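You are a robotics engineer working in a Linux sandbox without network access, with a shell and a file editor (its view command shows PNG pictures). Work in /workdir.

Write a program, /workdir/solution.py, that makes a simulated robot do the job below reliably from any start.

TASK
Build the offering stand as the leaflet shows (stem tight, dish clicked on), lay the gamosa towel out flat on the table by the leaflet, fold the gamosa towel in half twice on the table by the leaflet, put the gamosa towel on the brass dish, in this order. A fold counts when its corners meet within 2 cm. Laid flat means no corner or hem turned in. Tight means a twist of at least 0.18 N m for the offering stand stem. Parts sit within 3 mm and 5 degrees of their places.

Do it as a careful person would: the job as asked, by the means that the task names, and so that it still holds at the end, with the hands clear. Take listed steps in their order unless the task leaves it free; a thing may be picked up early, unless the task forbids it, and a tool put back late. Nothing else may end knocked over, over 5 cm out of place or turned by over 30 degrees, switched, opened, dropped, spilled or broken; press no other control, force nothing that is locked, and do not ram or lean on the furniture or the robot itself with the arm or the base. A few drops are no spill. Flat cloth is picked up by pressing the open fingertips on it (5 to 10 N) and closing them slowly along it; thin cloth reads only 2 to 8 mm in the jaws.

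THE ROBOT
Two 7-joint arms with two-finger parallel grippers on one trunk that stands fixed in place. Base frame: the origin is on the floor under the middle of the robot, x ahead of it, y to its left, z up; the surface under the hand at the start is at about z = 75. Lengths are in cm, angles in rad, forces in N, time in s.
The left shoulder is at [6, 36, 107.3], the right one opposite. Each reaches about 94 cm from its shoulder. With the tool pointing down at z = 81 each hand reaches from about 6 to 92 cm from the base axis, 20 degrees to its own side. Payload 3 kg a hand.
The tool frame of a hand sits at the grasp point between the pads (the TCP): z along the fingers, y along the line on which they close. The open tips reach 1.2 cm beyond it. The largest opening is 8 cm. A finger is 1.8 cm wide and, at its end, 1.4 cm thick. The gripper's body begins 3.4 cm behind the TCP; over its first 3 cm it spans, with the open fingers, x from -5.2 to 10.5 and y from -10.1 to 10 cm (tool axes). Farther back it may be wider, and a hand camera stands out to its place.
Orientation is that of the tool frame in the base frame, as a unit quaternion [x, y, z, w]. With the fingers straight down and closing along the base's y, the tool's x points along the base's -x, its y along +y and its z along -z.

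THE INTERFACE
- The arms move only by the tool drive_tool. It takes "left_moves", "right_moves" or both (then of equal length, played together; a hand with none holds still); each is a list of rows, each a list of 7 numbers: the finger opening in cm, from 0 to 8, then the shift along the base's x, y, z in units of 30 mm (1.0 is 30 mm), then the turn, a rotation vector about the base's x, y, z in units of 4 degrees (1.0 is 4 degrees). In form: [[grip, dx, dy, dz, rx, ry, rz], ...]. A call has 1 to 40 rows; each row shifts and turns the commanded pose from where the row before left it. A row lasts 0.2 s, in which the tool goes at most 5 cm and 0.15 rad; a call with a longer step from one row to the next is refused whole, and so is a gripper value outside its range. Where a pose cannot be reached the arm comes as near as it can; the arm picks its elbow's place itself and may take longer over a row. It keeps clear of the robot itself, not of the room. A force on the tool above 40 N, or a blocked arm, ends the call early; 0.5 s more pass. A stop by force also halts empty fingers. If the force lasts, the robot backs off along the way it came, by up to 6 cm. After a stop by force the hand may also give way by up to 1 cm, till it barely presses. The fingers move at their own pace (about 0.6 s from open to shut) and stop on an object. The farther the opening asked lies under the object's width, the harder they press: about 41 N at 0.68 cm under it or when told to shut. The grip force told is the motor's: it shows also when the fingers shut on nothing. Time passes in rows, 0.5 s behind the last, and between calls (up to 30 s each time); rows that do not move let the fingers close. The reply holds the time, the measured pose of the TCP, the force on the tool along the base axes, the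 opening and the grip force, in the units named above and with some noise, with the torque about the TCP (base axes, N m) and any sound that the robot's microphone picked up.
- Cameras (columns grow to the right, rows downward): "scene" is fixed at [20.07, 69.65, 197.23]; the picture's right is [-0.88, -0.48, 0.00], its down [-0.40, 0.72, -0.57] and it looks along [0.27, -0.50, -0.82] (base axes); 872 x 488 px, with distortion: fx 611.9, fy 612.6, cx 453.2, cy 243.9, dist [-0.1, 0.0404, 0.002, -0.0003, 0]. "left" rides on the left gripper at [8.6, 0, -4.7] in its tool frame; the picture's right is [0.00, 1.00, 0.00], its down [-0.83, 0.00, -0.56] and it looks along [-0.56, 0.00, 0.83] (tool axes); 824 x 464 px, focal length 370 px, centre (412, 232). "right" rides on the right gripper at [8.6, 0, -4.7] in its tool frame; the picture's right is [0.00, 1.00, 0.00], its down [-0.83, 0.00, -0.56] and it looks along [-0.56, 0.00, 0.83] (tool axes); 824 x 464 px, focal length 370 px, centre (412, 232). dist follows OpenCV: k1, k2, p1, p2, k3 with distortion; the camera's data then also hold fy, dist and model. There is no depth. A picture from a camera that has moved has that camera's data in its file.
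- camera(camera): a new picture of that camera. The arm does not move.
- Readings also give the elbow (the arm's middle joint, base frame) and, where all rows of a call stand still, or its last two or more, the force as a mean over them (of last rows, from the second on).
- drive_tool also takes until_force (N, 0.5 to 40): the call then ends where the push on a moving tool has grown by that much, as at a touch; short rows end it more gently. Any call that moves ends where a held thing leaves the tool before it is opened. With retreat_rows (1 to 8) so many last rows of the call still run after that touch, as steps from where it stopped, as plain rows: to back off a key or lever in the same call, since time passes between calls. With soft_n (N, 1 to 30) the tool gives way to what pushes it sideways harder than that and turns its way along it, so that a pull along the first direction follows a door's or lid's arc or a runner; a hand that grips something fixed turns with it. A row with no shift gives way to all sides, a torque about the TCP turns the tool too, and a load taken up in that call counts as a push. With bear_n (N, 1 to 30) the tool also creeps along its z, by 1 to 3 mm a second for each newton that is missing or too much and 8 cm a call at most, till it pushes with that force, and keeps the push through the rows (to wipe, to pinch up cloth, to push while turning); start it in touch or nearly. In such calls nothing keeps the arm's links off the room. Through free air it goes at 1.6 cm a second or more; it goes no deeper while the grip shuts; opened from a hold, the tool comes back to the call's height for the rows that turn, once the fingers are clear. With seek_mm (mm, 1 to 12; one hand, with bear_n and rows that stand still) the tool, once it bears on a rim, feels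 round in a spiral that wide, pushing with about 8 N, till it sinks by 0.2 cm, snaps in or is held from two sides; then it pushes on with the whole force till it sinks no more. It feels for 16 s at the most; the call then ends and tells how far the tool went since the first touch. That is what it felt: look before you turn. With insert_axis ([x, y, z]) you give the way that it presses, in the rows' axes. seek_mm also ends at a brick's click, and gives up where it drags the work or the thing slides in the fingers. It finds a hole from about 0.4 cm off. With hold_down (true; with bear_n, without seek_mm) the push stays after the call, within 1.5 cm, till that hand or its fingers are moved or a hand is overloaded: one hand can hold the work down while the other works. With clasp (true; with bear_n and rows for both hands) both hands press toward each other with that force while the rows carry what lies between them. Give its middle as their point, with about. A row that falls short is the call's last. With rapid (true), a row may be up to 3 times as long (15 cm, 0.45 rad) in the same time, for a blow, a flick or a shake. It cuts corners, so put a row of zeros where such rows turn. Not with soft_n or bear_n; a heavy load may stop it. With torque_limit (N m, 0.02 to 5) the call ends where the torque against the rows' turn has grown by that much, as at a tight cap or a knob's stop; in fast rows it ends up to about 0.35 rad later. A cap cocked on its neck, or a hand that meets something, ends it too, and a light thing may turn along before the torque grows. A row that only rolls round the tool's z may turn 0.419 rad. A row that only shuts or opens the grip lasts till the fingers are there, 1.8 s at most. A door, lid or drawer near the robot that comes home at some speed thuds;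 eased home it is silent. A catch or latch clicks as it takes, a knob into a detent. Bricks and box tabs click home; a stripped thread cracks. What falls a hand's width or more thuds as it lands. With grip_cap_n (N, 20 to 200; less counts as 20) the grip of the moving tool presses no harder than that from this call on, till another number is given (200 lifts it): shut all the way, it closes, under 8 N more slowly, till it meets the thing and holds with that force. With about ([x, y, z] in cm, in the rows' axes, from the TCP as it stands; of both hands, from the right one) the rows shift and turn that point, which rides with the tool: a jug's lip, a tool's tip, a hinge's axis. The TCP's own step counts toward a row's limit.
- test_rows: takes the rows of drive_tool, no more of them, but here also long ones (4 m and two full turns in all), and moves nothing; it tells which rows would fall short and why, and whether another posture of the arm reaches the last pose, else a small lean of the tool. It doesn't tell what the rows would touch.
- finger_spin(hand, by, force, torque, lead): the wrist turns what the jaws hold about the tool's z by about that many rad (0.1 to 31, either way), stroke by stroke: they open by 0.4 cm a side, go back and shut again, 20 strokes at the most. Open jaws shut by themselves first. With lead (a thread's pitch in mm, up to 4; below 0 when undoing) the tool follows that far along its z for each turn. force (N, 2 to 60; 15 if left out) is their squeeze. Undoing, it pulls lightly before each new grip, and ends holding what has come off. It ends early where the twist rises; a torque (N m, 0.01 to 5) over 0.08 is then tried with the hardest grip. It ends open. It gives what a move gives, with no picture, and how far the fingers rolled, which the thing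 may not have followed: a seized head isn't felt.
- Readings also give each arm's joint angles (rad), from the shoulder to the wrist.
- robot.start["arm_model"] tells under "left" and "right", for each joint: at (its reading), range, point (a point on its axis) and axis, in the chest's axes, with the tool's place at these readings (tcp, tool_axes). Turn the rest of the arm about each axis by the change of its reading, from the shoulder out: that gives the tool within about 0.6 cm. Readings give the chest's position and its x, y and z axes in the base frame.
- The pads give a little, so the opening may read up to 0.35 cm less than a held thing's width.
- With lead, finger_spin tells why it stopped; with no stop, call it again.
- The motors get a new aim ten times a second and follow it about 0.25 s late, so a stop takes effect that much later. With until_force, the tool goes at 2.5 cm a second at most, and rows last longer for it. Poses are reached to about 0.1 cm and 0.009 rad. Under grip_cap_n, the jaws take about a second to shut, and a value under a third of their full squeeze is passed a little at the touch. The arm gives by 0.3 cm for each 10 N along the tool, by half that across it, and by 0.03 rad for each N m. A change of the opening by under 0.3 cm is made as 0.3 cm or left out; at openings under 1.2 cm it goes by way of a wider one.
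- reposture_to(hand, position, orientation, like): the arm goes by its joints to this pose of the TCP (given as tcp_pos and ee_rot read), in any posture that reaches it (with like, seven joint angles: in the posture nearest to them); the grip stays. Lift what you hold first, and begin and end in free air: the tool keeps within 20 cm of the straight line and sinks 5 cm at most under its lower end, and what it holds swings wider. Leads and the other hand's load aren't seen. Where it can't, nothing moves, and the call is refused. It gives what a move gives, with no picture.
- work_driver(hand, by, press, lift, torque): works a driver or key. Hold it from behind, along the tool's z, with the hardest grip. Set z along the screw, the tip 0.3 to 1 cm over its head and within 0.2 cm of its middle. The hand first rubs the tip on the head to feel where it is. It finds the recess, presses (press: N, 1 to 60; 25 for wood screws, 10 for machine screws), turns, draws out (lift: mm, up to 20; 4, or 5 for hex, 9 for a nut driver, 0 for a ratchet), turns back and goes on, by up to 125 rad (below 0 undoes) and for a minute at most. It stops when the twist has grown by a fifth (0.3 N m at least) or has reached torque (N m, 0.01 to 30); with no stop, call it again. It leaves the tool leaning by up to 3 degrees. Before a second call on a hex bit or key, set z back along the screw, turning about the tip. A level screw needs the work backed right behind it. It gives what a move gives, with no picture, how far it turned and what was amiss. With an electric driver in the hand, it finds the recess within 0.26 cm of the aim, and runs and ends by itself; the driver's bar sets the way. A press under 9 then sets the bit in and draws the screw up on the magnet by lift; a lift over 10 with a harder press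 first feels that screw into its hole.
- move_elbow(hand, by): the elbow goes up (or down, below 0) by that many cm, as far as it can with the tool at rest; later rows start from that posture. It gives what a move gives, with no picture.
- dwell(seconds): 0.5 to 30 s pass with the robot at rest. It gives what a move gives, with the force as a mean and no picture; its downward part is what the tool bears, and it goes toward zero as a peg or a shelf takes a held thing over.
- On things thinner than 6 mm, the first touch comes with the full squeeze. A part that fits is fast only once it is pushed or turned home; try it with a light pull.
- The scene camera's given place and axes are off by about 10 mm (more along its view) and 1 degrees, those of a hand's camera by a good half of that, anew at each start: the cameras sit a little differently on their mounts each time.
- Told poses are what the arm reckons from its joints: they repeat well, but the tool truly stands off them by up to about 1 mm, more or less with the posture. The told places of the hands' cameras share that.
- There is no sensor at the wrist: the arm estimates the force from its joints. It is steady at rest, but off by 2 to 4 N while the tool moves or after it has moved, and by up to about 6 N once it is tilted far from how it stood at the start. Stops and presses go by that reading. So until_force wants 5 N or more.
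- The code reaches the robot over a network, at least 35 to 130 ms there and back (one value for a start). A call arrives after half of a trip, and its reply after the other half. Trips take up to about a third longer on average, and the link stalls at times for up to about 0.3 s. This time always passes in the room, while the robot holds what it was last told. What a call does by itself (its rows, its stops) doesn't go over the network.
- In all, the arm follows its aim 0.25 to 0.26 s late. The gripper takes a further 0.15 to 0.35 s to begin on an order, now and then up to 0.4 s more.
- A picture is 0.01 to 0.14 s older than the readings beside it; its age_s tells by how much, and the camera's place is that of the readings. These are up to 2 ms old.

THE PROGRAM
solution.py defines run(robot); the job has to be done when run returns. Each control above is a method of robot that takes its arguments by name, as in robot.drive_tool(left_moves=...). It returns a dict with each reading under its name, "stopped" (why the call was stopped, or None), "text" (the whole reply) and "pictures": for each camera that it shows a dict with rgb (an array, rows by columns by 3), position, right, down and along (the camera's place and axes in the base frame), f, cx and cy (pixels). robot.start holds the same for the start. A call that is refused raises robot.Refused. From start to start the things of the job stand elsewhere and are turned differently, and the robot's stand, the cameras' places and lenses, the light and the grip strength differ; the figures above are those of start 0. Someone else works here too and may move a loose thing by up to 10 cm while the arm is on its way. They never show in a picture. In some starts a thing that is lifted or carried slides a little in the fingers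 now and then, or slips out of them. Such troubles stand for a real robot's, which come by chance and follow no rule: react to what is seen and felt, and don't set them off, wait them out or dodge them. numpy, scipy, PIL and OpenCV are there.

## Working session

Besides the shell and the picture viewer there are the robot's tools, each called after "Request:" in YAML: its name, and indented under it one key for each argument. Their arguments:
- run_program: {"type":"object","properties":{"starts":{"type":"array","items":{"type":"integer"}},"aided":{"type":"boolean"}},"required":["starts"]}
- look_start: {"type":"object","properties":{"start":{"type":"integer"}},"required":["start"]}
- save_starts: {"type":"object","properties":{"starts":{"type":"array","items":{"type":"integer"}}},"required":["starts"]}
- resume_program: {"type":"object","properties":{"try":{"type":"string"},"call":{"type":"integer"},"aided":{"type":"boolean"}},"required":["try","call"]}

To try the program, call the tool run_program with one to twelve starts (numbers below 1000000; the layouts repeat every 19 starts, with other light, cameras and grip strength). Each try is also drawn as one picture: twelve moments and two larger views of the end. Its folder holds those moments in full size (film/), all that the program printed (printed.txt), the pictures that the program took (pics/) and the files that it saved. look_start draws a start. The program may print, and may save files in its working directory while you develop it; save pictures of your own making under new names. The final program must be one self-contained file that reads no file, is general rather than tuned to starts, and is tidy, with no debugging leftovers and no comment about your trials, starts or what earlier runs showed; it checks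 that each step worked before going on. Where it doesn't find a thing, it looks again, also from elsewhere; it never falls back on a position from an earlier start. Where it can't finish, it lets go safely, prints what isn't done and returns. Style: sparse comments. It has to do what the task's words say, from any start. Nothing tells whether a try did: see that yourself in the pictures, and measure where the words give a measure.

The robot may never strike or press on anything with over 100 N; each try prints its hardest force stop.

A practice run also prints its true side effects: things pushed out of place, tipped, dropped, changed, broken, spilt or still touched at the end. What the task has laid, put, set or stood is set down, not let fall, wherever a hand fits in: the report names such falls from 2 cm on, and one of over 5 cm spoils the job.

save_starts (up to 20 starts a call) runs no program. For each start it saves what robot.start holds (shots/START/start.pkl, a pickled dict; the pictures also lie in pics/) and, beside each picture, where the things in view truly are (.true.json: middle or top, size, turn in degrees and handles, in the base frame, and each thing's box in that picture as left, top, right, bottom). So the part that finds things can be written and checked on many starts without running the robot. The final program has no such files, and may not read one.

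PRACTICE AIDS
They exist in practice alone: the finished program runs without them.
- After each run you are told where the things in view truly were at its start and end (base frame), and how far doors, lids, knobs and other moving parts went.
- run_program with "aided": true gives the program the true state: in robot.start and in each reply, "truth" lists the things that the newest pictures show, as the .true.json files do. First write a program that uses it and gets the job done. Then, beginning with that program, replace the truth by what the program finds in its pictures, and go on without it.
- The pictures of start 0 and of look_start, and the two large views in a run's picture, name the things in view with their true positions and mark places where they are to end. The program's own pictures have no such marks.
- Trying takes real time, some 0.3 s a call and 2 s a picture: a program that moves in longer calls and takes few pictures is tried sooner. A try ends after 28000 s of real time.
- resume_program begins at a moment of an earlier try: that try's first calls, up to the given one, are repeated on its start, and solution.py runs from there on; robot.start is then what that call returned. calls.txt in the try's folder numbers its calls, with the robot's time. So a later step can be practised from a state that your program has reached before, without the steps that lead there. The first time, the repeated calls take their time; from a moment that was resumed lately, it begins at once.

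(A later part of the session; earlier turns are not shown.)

```bash
cd /workdir; ls; ls dev dev/src; cat dev/src/a_motion.py
```

```text
dev
pics
runs
shots
solution.py
start0
tmp
dev:
base0.py
crop.py
e1.py
e10.py
e11.py
e12.py
e13.py
e14.py
e15.py
e16.py
e17.py
e18.py
e19.py
e2.py
e20.py
e21.py
e22.py
e23.py
e24.py
e25.py
e26.py
e27.py
e28.py
e29.py
e3.py
e30.py
e31.py
e32.py
e33.py
e34.py
e35.py
e36.py
e4.py
e5.py
e6.py
e7.py
e8.py
e9.py
last.sh
mont.py
src
t_ba.py

dev/src:
a_motion.py
b_view.py
x_survey.py
"""Builds the offering stand, lays the gamosa flat, folds it twice and puts it on the dish."""
import itertools
import math

import cv2
import numpy as np
from scipy.optimize import least_squares, minimize
from scipy.spatial.transform import Rotation

TABLE = 75.0
TIP = 1.23
UP = np.array([0.0, 0.0, 1.0])
DOWN = np.diag([-1.0, 1.0, -1.0])
CAMERA_AT = np.array([8.6, 0.0, -4.7])
CAMERA_LEAN = math.radians(34.2)
rad = math.radians


class Trouble(Exception):
    """A step did not work out and may be tried again."""


class Slipped(Trouble):
    pass


class Stuck(Exception):
    """The job cannot go on."""


def unit(v):
    v = np.asarray(v, float)
    return v / np.linalg.norm(v)


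def norm(v):
    return float(np.linalg.norm(v))


def at(xy, z):
    return np.array([xy[0], xy[1], z], float)


def heading(angle):
    return np.array([math.cos(angle), math.sin(angle)])


def angle_of(v):
    return math.atan2(v[1], v[0])


def left_of(v):
    return np.array([-v[1], v[0]])


def wrap(angle, near=0.0):
    return near + (angle - near + math.pi) % math.tau - math.pi


def turned(vector):
    return Rotation.from_rotvec(vector).as_matrix()


class Pose:
    """A TCP place, a yaw about the vertical and a lean: the level vector (rad) that the fingers point toward."""

    def __init__(self, pos, yaw, lean=(0.0, 0.0)):
        self.pos, self.yaw, self.lean = np.array(pos, float), float(yaw), np.array(lean, float)

    @classmethod
    def of(cls, pos, rot, near):
        level = rot[:2, 2]
        lean = level / max(norm(level), 1e-9) * math.acos(np.clip(-rot[2, 2], -1, 1))
        rest = cls(pos, 0, lean).rot.T @ rot
        return cls(pos, wrap(-math.atan2(rest[1, 0], rest[0, 0]), near), lean)

    @property
    def rot(self):
        return turned([self.lean[1], -self.lean[0], 0]) @ turned(UP * self.yaw) @ DOWN

    def moved(self, shift):
        return Pose(self.pos + shift, self.yaw, self.lean)

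    def to(self, pos):
        return Pose(pos, self.yaw, self.lean)

    def toward(self, other, part):
        return Pose(*(a + (b - a) * part for a, b in
                      ((self.pos, other.pos), (self.yaw, other.yaw), (self.lean, other.lean))))


def viewpoint(eye, yaw, tilt):
    """The pose that puts the hand camera at eye, looking tilt away from straight down toward yaw."""
    pose = Pose(eye, yaw, heading(yaw) * (tilt - CAMERA_LEAN))
    return pose.moved(-pose.rot @ CAMERA_AT)


def looking_at(target, distance, yaw, tilt):
    return viewpoint(target - distance * at(heading(yaw) * math.sin(tilt), -math.cos(tilt)), yaw, tilt)


class Hand:
    def __init__(self, rig, name):
        self.rig, self.name = rig, name
        self.side = 1 if name == 'left' else -1
        self.shoulder = np.array([6.0, 36.0 * self.side, 107.3])
        self.grip = 8.0
        self.mount = np.zeros(6)

    def reading(self, key):
        return self.rig.state[f'{self.name}_{key}']

    @property
    def pos(self):
        return np.array(self.reading('tcp_pos'), float)

    @property
    def rot(self):
        return Rotation.from_quat(self.reading('ee_rot')).as_matrix()

    @property
    def pose(self):
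        near = self.bearing(self.pos) + self.side * self.reading('joint angles')[6]
        return Pose.of(self.pos, self.rot, near)

    @property
    def gap(self):
        return self.reading('finger_gap')

    @property
    def force(self):
        return np.array(self.reading('force'), float)

    def bearing(self, pos):
        return angle_of(pos[:2] - self.shoulder[:2])

    def move(self, *way, **options):
        return self.rig.move({self: way}, **options)

    def look(self):
        return View(self.rig.call('camera', camera=self.name)['pictures'][self.name], self.mount)


class Rig:
    def __init__(self, robot):
        self.robot, self.state = robot, robot.start
        self.left, self.right = self.hands = Hand(self, 'left'), Hand(self, 'right')

    def call(self, control, **arguments):
        reply = getattr(self.robot, control)(**arguments)
        if 'left_tcp_pos' in reply:
            self.state = reply
        return reply

    def rows(self, ways, step, turn):
        rows = {hand: [] for hand in ways}
        now = {hand: hand.pose for hand in ways}
        for goals in zip(*ways.values()):
            legs = list(zip(ways, goals))
            count = max(1, *(math.ceil(max(norm(goal.pos - now[hand].pos) / step,
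                                           (abs(goal.yaw - now[hand].yaw) + norm(goal.lean - now[hand].lean)) / turn))
                             for hand, goal in legs))
            for hand, goal in legs:
                poses = [now[hand].toward(goal, i / count) for i in range(count + 1)]
                for a, b in zip(poses, poses[1:]):
                    spin = Rotation.from_matrix(b.rot @ a.rot.T).as_rotvec(degrees=True)
                    rows[hand].append([float(v) for v in (hand.grip, *(b.pos - a.pos) / 3, *spin / 4)])
                now[hand] = goal
        return rows

    def move(self, ways, step=4.0, turn=0.14, **options):
        rows = self.rows(ways, step, turn)
        for first in range(0, len(next(iter(rows.values()))), 40):
            reply = self.call('drive_tool', **{f'{hand.name}_moves': rows[hand][first:first + 40] for hand in rows}, **options)
            if reply['stopped'] or 'out of reach' in reply['text']:
                print('STOP', reply['stopped'], 'out of reach' in reply['text'])
                break
        return reply
```

```bash
cd /workdir; cat dev/src/b_view.py; cat dev/src/x_survey.py; cat dev/t_ba.py
```

```text
class View:
    """A hand camera's picture, with its pose corrected for how the camera sits on its mount."""

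    def __init__(self, picture, mount):
        self.rgb = np.ascontiguousarray(picture['rgb'], np.uint8)
        self.told_eye = np.array(picture['position'], float)
        self.told_axes = np.array([picture[key] for key in ('right', 'down', 'along')], float).T
        self.focal, self.centre = picture['f'], np.array([picture['cx'], picture['cy']]) - 0.5
        self.remount(mount)

    def remount(self, mount):
        self.eye = self.told_eye + self.told_axes @ mount[:3]
        self.axes = self.told_axes @ turned(mount[3:])

    def pixels(self, points):
        local = (np.asarray(points, float) - self.eye) @ self.axes
        return local[..., :2] / np.maximum(local[..., 2:], 1e-3) * self.focal + self.centre

    def rays(self, pixels):
        flat = (np.asarray(pixels, float) - self.centre) / self.focal
        rays = np.concatenate([flat, np.ones_like(flat[..., :1])], -1) @ self.axes.T
        return rays / np.linalg.norm(rays, axis=-1, keepdims=True)

    def clear(self, pixels):
        """Whether pixels lie in the picture and off the band that the fingers travel in."""
        u, v = pixels[..., 0], pixels[..., 1]
        height, width = self.rgb.shape[:2]
        return (u > 2) & (u < width - 3) & (v > 2) & (v < height - 3) & ((v < 335) | (abs(u - self.centre[0]) > 330))

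    def sample(self, points, image=None):
        pixels = self.pixels(points).astype(np.float32)
        grid = pixels.reshape(len(pixels), -1, 2)
        values = cv2.remap(self.rgb if image is None else image, grid, None, cv2.INTER_LINEAR, borderMode=cv2.BORDER_REPLICATE)
        return values.reshape(pixels.shape[:-1] + values.shape[2:]), self.clear(pixels)


def find_mount(views):
    """The camera's offset on its mount that makes the sight lines of matching features meet."""
    sift = cv2.SIFT_create(2500, contrastThreshold=0.02)
    features = []
    for view in views:
        rows, columns = np.indices(view.rgb.shape[:2])
        mask = view.clear(np.stack([columns, rows], -1)).astype(np.uint8)
        points, looks = sift.detectAndCompute(cv2.cvtColor(view.rgb, cv2.COLOR_RGB2GRAY), mask)
        features.append((np.array([point.pt for point in points]) - 0.25, looks))
    pairs = []
    for i, j in itertools.combinations(range(len(views)), 2):
        found = cv2.BFMatcher().knnMatch(features[i][1], features[j][1], k=2)
        good = [(best.queryIdx, best.trainIdx) for best, second in found if best.distance < 0.8 * second.distance]
        if good:
            first, second = np.array(good).T
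            pairs.append((views[i], views[j], features[i][0][first], features[j][0][second]))

    def misses(mount):
        for view in views:
            view.remount(mount)
        out = []
        for a, b, pixels_a, pixels_b in pairs:
            base, ray_a, ray_b = unit(b.eye - a.eye), a.rays(pixels_a), b.rays(pixels_b)
            plane_a, plane_b = np.cross(base, ray_a), np.cross(base, ray_b)
            out.append((plane_a * ray_b).sum(1) * a.focal / np.sqrt((plane_a ** 2 + plane_b ** 2).sum(1)))
        return np.concatenate(out)

    mount, usual = np.zeros(6), np.array([0.6] * 3 + [0.01] * 3)
    for gate, noise in ((15, 3.0), (4, 1.0), (1.5, 0.4)):
        keep = abs(misses(mount)) < gate
        mount = least_squares(lambda m: np.append(misses(m)[keep], m / usual * noise), mount,
                              loss='cauchy', f_scale=noise, x_scale=usual).x
    return mount, int((abs(misses(mount)) < 1).sum())
import pickle
def run(robot):
    rig = Rig(robot); out=[]
    print({k:v for k,v in robot.start['pictures']['left'].items() if k!='rgb'}, robot.start['left_tcp_pos'], robot.start['right_tcp_pos'])
    for h in rig.hands: h.__class__.pose=property(lambda s: Pose.of(s.pos,s.rot,getattr(s,'yw',0.)))
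    for x,y,z,yaw,tilt in ((42,22,115,35,30),(32,22,125,0,20),(52,22,122,0,8),(48,42,118,-50,30),(62,38,120,-95,20)):
        ways={h:[viewpoint(np.array([x,y*h.side,z]),rad(yaw)*h.side,rad(tilt))] for h in rig.hands}
        r=rig.move(ways)
        for h in rig.hands:
            h.yw=ways[h][0].yaw
            print(h.name,np.round(h.pos-ways[h][0].pos,1),'yaw %.2f bear %.2f'%(h.pose.yaw,h.bearing(h.pos)),h.reading('joint angles'))
            q=robot.camera(camera=h.name); out.append(dict(hand=h.name,pic=q['pictures'][h.name],truth=q.get('truth'),pos=h.pos,rot=h.rot))
    pickle.dump(out,open('survey.pkl','wb'))
import pickle,sys,time,glob
exec(open('src/a_motion.py').read()+open('src/b_view.py').read())
np.set_printoptions(precision=2,suppress=True,linewidth=200)
for d in sys.argv[1:]:
    S=pickle.load(open(d+'/survey.pkl','rb'))
    for h in ('left','right'):
        V=[View(s['pic'],np.zeros(6)) for s in S if s['hand']==h]
        t=time.time(); m,n=find_mount(V); t=time.time()-t
        subs=[find_mount(V[:i]+V[i+1:])[0] for i in range(5)]
        print(d[-10:],h,m[:3],np.degrees(m[3:]),n,'%.1fs'%t,'jack',np.std(subs,0)[:3]*2,np.degrees(np.std(subs,0)[3:])*2)
```

```bash
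cd /workdir; cat dev/base0.py; cat dev/last.sh dev/crop.py dev/mont.py
```

```text
import math, time, pickle
import numpy as np, cv2
from scipy.spatial.transform import Rotation as Rot

DOWN = np.array([[-1.,0,0],[0,1,0],[0,0,-1]])
def rz(a): return Rot.from_rotvec([0,0,a]).as_matrix()
def rv(v): return Rot.from_rotvec(v).as_matrix()
def down(yaw=0., pitch=0.):
    return rz(yaw) @ rv([0,pitch,0]) @ DOWN
class Rig:
    def __init__(s, robot):
        s.r = robot; s.last = robot.start
        if 'left_tcp_pos' not in s.last: s.last = robot.dwell(seconds=0.5)
        s.grip = {h: (min(8., s.last[h+'_finger_gap']) if s.last[h+'_grip_force']<3 else 0) for h in ('left','right')}
        s.n = 0
    def pos(s,h): return np.array(s.last[h+'_tcp_pos'],float)
    def rot(s,h): return Rot.from_quat(s.last[h+'_ee_rot']).as_matrix()
    def call(s,name,**kw):
        t=time.time()
        r = getattr(s.r,name)(**kw)
        if 'left_tcp_pos' in r: s.last = r
        if r.get('truth'): s.truth = r
        if r.get('stopped') and 0: print(name, {k:(v if 'moves' not in k else len(v)) for k,v in kw.items()}, 'stopped', r.get('stopped'), 'pics', list(r.get('pictures',{}) or {}), 'dt %.1f'%(time.time()-t))
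        return r
    def rows(s,h,way,step=3.5,turn=0.12,grip=None):
        p,R = s.pos(h), s.rot(h); out=[]
        g = s.grip[h] if grip is None else grip
        for q,Q in way:
            q = p if q is None else np.array(q,float); Q = R if Q is None else Q
            w = Rot.from_matrix(Q@R.T).as_rotvec()
            n = max(1,math.ceil(np.linalg.norm(q-p)/step),math.ceil(np.linalg.norm(w)/turn))
            out += [[g,*((q-p)/n/3),*(np.degrees(w)/n/4)]]*n
            p,R=q,Q
        return [[float(x) for x in r] for r in out]
    def move(s,h,p=None,R=None,grip=None,step=3.5,turn=0.12,way=None,**kw):
        if grip is not None: s.grip[h]=grip
        rows = s.rows(h,way or [(p,R)],step,turn)
        for i in range(0,len(rows),40):
            r = s.call('drive_tool',**{h+'_moves':rows[i:i+40]},**kw)
            if r['stopped']: break
        (r['stopped'] or 'out of reach' in r['text']) and print('   ->',(r['stopped'] or 'OUT OF REACH')[:70],h,s.last[h+'_tcp_pos'],'gap',s.last[h+'_finger_gap'])
        return r
    def shot(s,cam,tag=None):
        r = s.call('camera',camera=cam)
        p = r['pictures'][cam]
        if tag: pickle.dump(dict(p,reply={k:v for k,v in r.items() if k!='pictures'}),open(tag+'.pkl','wb'))
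        return p
    def view(s,h,target,dist,yaw,tilt):
        # camera looks at target; tilt = angle of the view from straight down, toward yaw
        R = down(yaw, math.radians(34.2)-tilt)
        al = R@np.array([-0.562,0,0.827])
        c = np.array(target)-al*dist
        return c-R@np.array([8.6,0,-4.7]), R
def thing(r,name):
    return [t for t in r['truth'] if t['name'].endswith(name)][0]
def brief(r,h):
    print('   #',(r['stopped'] or '')[:110],'|',*[r[h+'_'+k] for k in('tcp_pos','force','torque','finger_gap','grip_force')], {k:v for k,v in r.items() if not k.startswith(('left','right','chest','stopped')) and k not in('text','truth','pictures')})
def tr(g,name):
    t=thing(g.truth,name); print('   T',name,t['centre'],t.get('yaw'),t.get('tilt'),t.get('foot_top_z')); return np.array(t['centre'])
def hold(g,h,grip,n=1,**kw):
    g.grip[h]=grip
    r=g.call('drive_tool',**{h+'_moves':[[grip,0,0,0,0,0,0]]*n},**kw); brief(r,h); return r
def move2(g,L=None,R=None,step=3.0,turn=0.12,**kw):
    # L,R: lists of (p,Rot) of equal length
    cur={h:(g.pos(h),g.rot(h)) for h in ('left','right')}; rows={'left':[],'right':[]}
    for a,b in zip(L,R):
        d={}
        for h,(q,Q) in (('left',a),('right',b)):
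            p,P=cur[h]; q=p if q is None else np.array(q,float); Q=P if Q is None else Q
            d[h]=(q-p,Rot.from_matrix(Q@P.T).as_rotvec()); cur[h]=(q,Q)
        n=max(1,*[math.ceil(max(np.linalg.norm(v)/step,np.linalg.norm(w)/turn)) for v,w in d.values()])
        for h,(v,w) in d.items(): rows[h]+=[[float(x) for x in (g.grip[h],*(v/n/3),*(np.degrees(w)/n/4))]]*n
    for i in range(0,len(rows['left']),40):
        r=g.call('drive_tool',left_moves=rows['left'][i:i+40],right_moves=rows['right'][i:i+40],**kw)
        if r['stopped']: break
    print('   =>',(r['stopped'] or '')[:70],'OOR'*('out of reach' in r['text']),*[r[h+'_'+k] for h in('left','right') for k in('tcp_pos','force','finger_gap')])
    return r
def tw(g,cam='scene'):
    g.shot(cam); t=thing(g.truth,'towel'); print('   W',t['own_corners'],t['lies_open'],'top',t['top_z']); return np.array(t['own_corners'])
def pinch(g,h,p,R,gap=3,z0=81,f=7):
    g.move(h,[p[0],p[1],max(z0+4,g.pos(h)[2])],R,grip=gap); g.move(h,[p[0],p[1],z0],R)
    g.move(h,[p[0],p[1],75],R,step=0.5,until_force=6)
    r=g.call('drive_tool',**{h+'_moves':[[0,0,0,0,0,0,0]]*6},bear_n=f); g.grip[h]=0; brief(r,h)
SH={'left':np.array([6,36,107.3]),'right':np.array([6,-36,107.3])}
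def span(h,p,R):
    v=np.array(p)-20.7*R[:,2]-SH[h]; a=v@R[:,2]
    return math.hypot(a,np.linalg.norm(v-a*R[:,2])-8.8)
def lean(h,p,R,lim=68):
    d=np.array(p)-SH[h]; ax=np.cross(d,[0,0,1]); ax/=np.linalg.norm(ax)
    for t in range(0,75,3):
        Q=rv(ax*math.radians(t))@R
        if span(h,p,Q)<lim: break
    return np.array(p,float),Q
def pinch2(g,h,p,R,gap=3,seq=None,f=7,z0=78.5,uf=6,**kw):
    g.move(h,[p[0],p[1],max(z0,g.pos(h)[2])],R,grip=gap); g.move(h,[p[0],p[1],z0],R)
    r=g.move(h,[p[0],p[1],75],R,step=0.5,until_force=uf); z=g.pos(h)[2]
    if seq is None: seq=[0]*6
    r=g.call('drive_tool',**{h+'_moves':[[float(s),0,0,0,0,0,0] for s in seq]},bear_n=f,**kw); g.grip[h]=0; brief(r,h)
    return r[h+'_finger_gap']
def slow(a,n,end=1.3): return [a]*2+[float(x) for x in np.linspace(a,end,n)[1:]]+[0]*4
def both(g,l,r,n=1,**kw):
    g.grip['left']=l; g.grip['right']=r
    q=g.call('drive_tool',left_moves=[[l,0,0,0,0,0,0]]*n,right_moves=[[r,0,0,0,0,0,0]]*n,**kw); brief(q,'left'); brief(q,'right')
def overview(g,c=(60,18,75),d=40):
    g.move('left',[g.pos('left')[0],g.pos('left')[1],100],grip=8)
    g.move('left',*g.view('left',c,d,0,math.radians(10)),grip=8); k=tw(g,'left')
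    print('   pairs',np.round([k[2]-k[1],k[3]-k[0],k[2]-k[3],k[1]-k[0]],1).tolist()); return k
def unpinch(g,h,gap=4,f=5):
    p=g.pos(h); g.move(h,[p[0],p[1],75],step=0.4,until_force=5)
    r=g.call('drive_tool',**{h+'_moves':[[gap/2,0,0,0,0,0,0],[gap,0,0,0,0,0,0]]},bear_n=f); g.grip[h]=gap; brief(r,h)
    g.move(h,g.pos(h)+[0,0,4],step=1.5)
def tension(g,want=2.5,n=8,d=0.3):
    for i in range(n):
        u=g.pos('left')-g.pos('right'); u/=np.linalg.norm(u)
        f=(np.array(g.last['right_force'])-np.array(g.last['left_force']))@u/2
        print('   tension %.1f at %.1f'%(f,np.linalg.norm(g.pos('left')-g.pos('right'))))
        if f>want: break
        g.call('drive_tool',left_moves=[[0,*(u*d/3),0,0,0],[0]*7],right_moves=[[0,*(-u*d/3),0,0,0],[0]*7])
def unpinch2(g,pl,pr,z,gap=4,n=4,**kw):
    move2(g,[([*g.pos('left')[:2],z],None)],[([*g.pos('right')[:2],z],None)],step=.5)
    dl=(np.array(pl)-g.pos('left')[:2])/n/3; dr=(np.array(pr)-g.pos('right')[:2])/n/3
    gs=np.linspace(0,gap,n+1)[1:]
    q=g.call('drive_tool',left_moves=[[float(x) for x in (s,*dl,0,0,0,0)] for s in gs],right_moves=[[float(x) for x in (s,*dr,0,0,0,0)] for s in gs],**kw)
    g.grip['left']=g.grip['right']=gap; brief(q,'left'); brief(q,'right')
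def scoop(g,h,E,u,R0,w=5,c=.4,roll=3,n=5,f=6,keep=1,shots=False,roll1=None):
    u=np.array([*u,0.]); ax=np.cross(u,[0,0,1]); R=rv(ax*math.radians(roll))@R0
    p=np.array([*E,0.])+u*(w/2-c)
    g.move(h,[*p[:2],max(g.pos(h)[2],80)],R,grip=w); g.move(h,[*p[:2],78.5]); g.move(h,[*p[:2],75],step=.5,until_force=5)
    if shots: g.shot(h)
    gs=list(np.linspace(w,1.3,n)[1:])+[0]; prev=w
    for s in gs:
        d=u*(prev-s)/2*keep/3; prev=s
        r=g.call('drive_tool',**{h+'_moves':[[float(x) for x in (s,*(d/2),0,0,0)]]*2+[[float(s),0,0,0,0,0,0]]*(1 if s else 3)},bear_n=f)
        if shots: g.shot(h)
    g.grip[h]=0; brief(r,h)
def unscoop(g,h,u,w=5,n=4,f=4):
    u=np.array([*u,0.]); p=g.pos(h); g.move(h,[p[0],p[1],75],step=.4,until_force=5)
    prev=0.4
    for s in np.linspace(0,w,n+1)[1:]:
        d=u*(prev-s)/2/3; prev=s
        r=g.call('drive_tool',**{h+'_moves':[[float(x) for x in (s,*(d/2),0,0,0)]]*2+[[float(s),0,0,0,0,0,0]]},bear_n=f)
    g.grip[h]=w; brief(r,h)
def letgo(g,h,u,R0,w=5,roll=-8,n=3,pin=True):
    u=np.array([*u,0.]); R=rv(np.cross(u,[0,0,1])*math.radians(roll))@R0
    p=g.pos(h); g.move(h,p,R)
    if pin: g.move(h,[p[0],p[1],p[2]-3],step=.3,until_force=5); g.move(h,g.pos(h)+[0,0,.08])
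    prev=0.4; rows=[]
    for s in np.linspace(0,w,n+1)[1:]:
        d=u*(prev-s)/2/3+np.array([0,0,(s-prev)/2*math.sin(math.radians(-roll))/3]); prev=s
        rows+=[[float(x) for x in (s,*(d/2),0,0,0)]]*2+[[float(s),0,0,0,0,0,0]]
    r=g.call('drive_tool',**{h+'_moves':rows}); g.grip[h]=w; brief(r,h)
def spread(k):
    d=np.linalg.norm(k[:,None]-k[None],axis=2); print('   SPREAD %.2f'%d.max(), np.round(k-k.mean(0),1).tolist())
def rows2(g,dl,dr,gl,gr,n=1,rest=0):
    return dict(left_moves=[[float(x) for x in (gl,*(np.array(dl)/3/n),0,0,0)]]*n+[[float(gl),0,0,0,0,0,0]]*rest, right_moves=[[float(x) for x in (gr,*(np.array(dr)/3/n),0,0,0)]]*n+[[float(gr),0,0,0,0,0,0]]*rest)
def unit(v): v=np.array(v,float); return v/np.linalg.norm(v)
def corners(k):
    # near-right, near-left, far-left, far-right
    c=k[:,:2].mean(0); o=np.argsort(np.arctan2(k[:,1]-c[1],k[:,0]-c[0])); return [o[0],o[3],o[2],o[1]]
def scoop3(g,h,E,u,R0,w=5,t=.26,c=.5,n=4,f=6,vary=1.,end=1.3):
    u=np.array([*u,0.]); ax=np.cross(u,[0,0,1]); th=lambda s: t/(w+1.4)+vary*(t/(max(s,end)+1.4)-t/(w+1.4))
    p=np.array([*E,0.])+u*(w/2-c)
    g.move(h,[*p[:2],max(g.pos(h)[2],80)],rv(ax*th(w))@R0,grip=w); g.move(h,[*p[:2],78]); g.call('drive_tool',**{h+'_moves':g.rows(h,[([*p[:2],75],None)],step=.5)},until_force=5)
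    z=g.pos(h)[2]; prev=w
    for s in list(np.linspace(w,end,n)[1:])+[0]:
        d=u*(prev-s)/2/3; r=np.degrees(ax*(th(s)-th(prev)))/4; prev=s
        q=g.call('drive_tool',**{h+'_moves':[[float(x) for x in (s,*(d/2),*(r/2))]]*2+[[float(s),0,0,0,0,0,0]]*(1 if s else 3)},bear_n=f)
    g.grip[h]=0; return z,q[h+'_finger_gap']
def kk(g,cam):
    g.shot(cam); return np.array(thing(g.truth,'towel')['own_corners'])
#!/bin/bash
# last.sh N cols width [pattern] : montage of the last N pictures of the newest run
d=$(ls -d /workdir/runs/*/ | sort | tail -1); cd $d/pics
python3 /workdir/dev/mont.py /workdir/tmp/a.png $2 $3 $(ls *${4}.png | grep -v ^000 | sort -n | tail -$1)
import sys,glob,cv2,numpy as np
n,cols=int(sys.argv[1]),int(sys.argv[2]); x0,x1,y0,y1=map(int,sys.argv[3:7]); s=float(sys.argv[7]) if len(sys.argv)>7 else 1
d=sorted(glob.glob('/workdir/runs/*/'))[-1]
fs=sorted([f for f in glob.glob(d+'pics/*.png') if 'scene' not in f],key=lambda f:int(f.split('/')[-1].split('_')[0]))[-n:]
ims=[cv2.resize(cv2.imread(f)[y0:y1,x0:x1],None,fx=s,fy=s,interpolation=cv2.INTER_AREA) for f in fs]
for f,a in zip(fs,ims): cv2.putText(a,f.split('/')[-1][:-4],(4,14),0,.45,(0,255,255),1)
while len(ims)%cols: ims.append(ims[0]*0)
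cv2.imwrite('/workdir/tmp/a.png',np.vstack([np.hstack(ims[i:i+cols]) for i in range(0,len(ims),cols)]))
import sys,cv2,numpy as np
out=sys.argv[1]; cols=int(sys.argv[2]); w=int(sys.argv[3]); fs=sys.argv[4:]
ims=[]
for f in fs:
    a=cv2.imread(f); 
    if not ims: h=int(round(a.shape[0]*w/a.shape[1]))
    s=min(w/a.shape[1],h/a.shape[0])
    a=cv2.resize(a,(int(a.shape[1]*s),int(a.shape[0]*s)),interpolation=cv2.INTER_AREA if s<1 else cv2.INTER_CUBIC)
    b=np.zeros((h,w,3),np.uint8); b[:a.shape[0],:a.shape[1]]=a
    p=f.split('/'); lab=(p[-3][-10:]+' ' if len(p)>2 else '')+p[-1][:-4]
    cv2.putText(b,lab,(4,14),0,.45,(0,0,0),3);cv2.putText(b,lab,(4,14),0,.45,(0,255,255),1); ims.append(b)
while len(ims)%cols: ims.append(ims[0]*0)
cv2.imwrite(out,np.vstack([np.hstack(ims[i:i+cols]) for i in range(0,len(ims),cols)]))
```

View /workdir/start0/pics/000_scene.png

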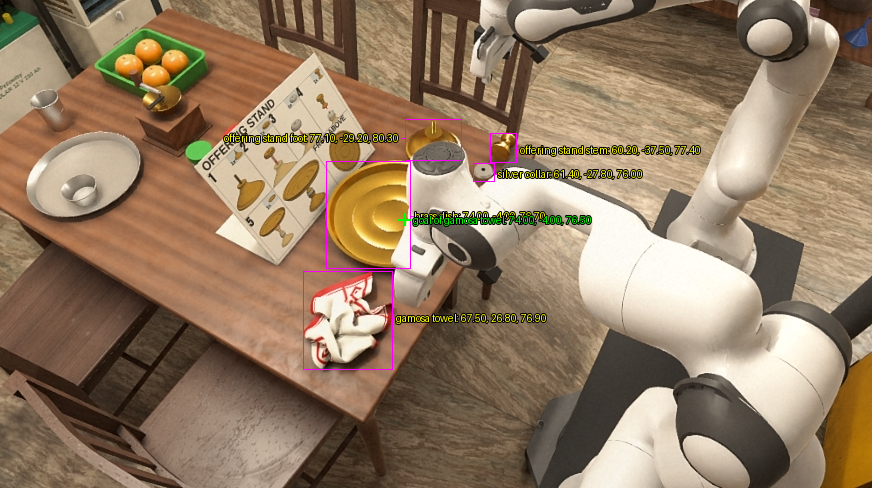

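```bash
cd /workdir; ls runs/047_start0 runs/047_start0/pics; python3 dev/mont.py tmp/a.png 3 600 $(ls runs/047_start0/pics/*right.png runs/047_start0/pics/*left.png | sort); python3 -c "
import pickle
S=pickle.load(open('runs/047_start0/survey.pkl','rb'))
for t in S[3]['truth']: print(t)
"
```

```text
runs/047_start0:
calls.txt
film
film.png
pics
printed.txt
solution.py
survey.pkl

runs/047_start0/pics:
000_left.json
000_left.png
000_right.json
000_right.png
000_scene.json
000_scene.png
002_left.json
002_left.png
003_right.json
003_right.png
005_left.json
005_left.png
006_right.json
006_right.png
009_left.json
009_left.png
010_right.json
010_right.png
012_left.json
012_left.png
013_right.json
013_right.png
016_left.json
016_left.png
017_right.json
017_right.png
{'name': 'offering stand foot', 'centre': [77.1, -29.2, 80.3], 'size': [15.0, 15.0, 10.7], 'yaw': -91.0, 'tilt': 0, 'foot_top_z': [75.0, 85.7]}
{'name': 'petal ring', 'centre': [59.9, -17.0, 75.6], 'size': [5.5, 5.2, 1.2], 'yaw': -21.0, 'tilt': 0, 'foot_top_z': [75.0, 76.2]}
{'name': 'silver collar', 'centre': [61.4, -27.8, 76.0], 'size': [5.5, 5.2, 2.0], 'yaw': -9.0, 'tilt': 0, 'foot_top_z': [75.0, 77.0]}
{'name': 'offering stand stem', 'centre': [60.2, -37.5, 77.4], 'size': [5.4, 5.4, 6.6], 'yaw': -160.0, 'tilt': 82, 'foot_top_z': [73.5, 81.4]}
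{'name': 'brass dish', 'centre': [74.0, -4.0, 76.7], 'size': [32.0, 32.0, 3.5], 'yaw': -90.0, 'tilt': 0, 'foot_top_z': [75.0, 78.5]}
{'name': 'gamosa towel', 'centre': [67.5, 26.8, 76.9], 'corners': [[59.3, 21.9, 75.5], [70.0, 12.1, 76.1], [77.6, 24.8, 76.0], [66.1, 37.3, 76.1]], 'top_z': 81.8, 'own_corners': [[61.2, 30.7, 76.1], [61.1, 17.8, 78.3], [70.0, 12.1, 76.1], [73.4, 31.9, 75.1]], 'lies_open': 0.28}
{'name': 'table by the leaflet', 'top': [74.5, 0.0, 75.0], 'size': [84.0, 44.0], 'yaw': -90.0}
{'name': 'brass dish', 'top': [74.0, -4.0, 76.5], 'size': [27.0, 27.0], 'yaw': -90.0}
```

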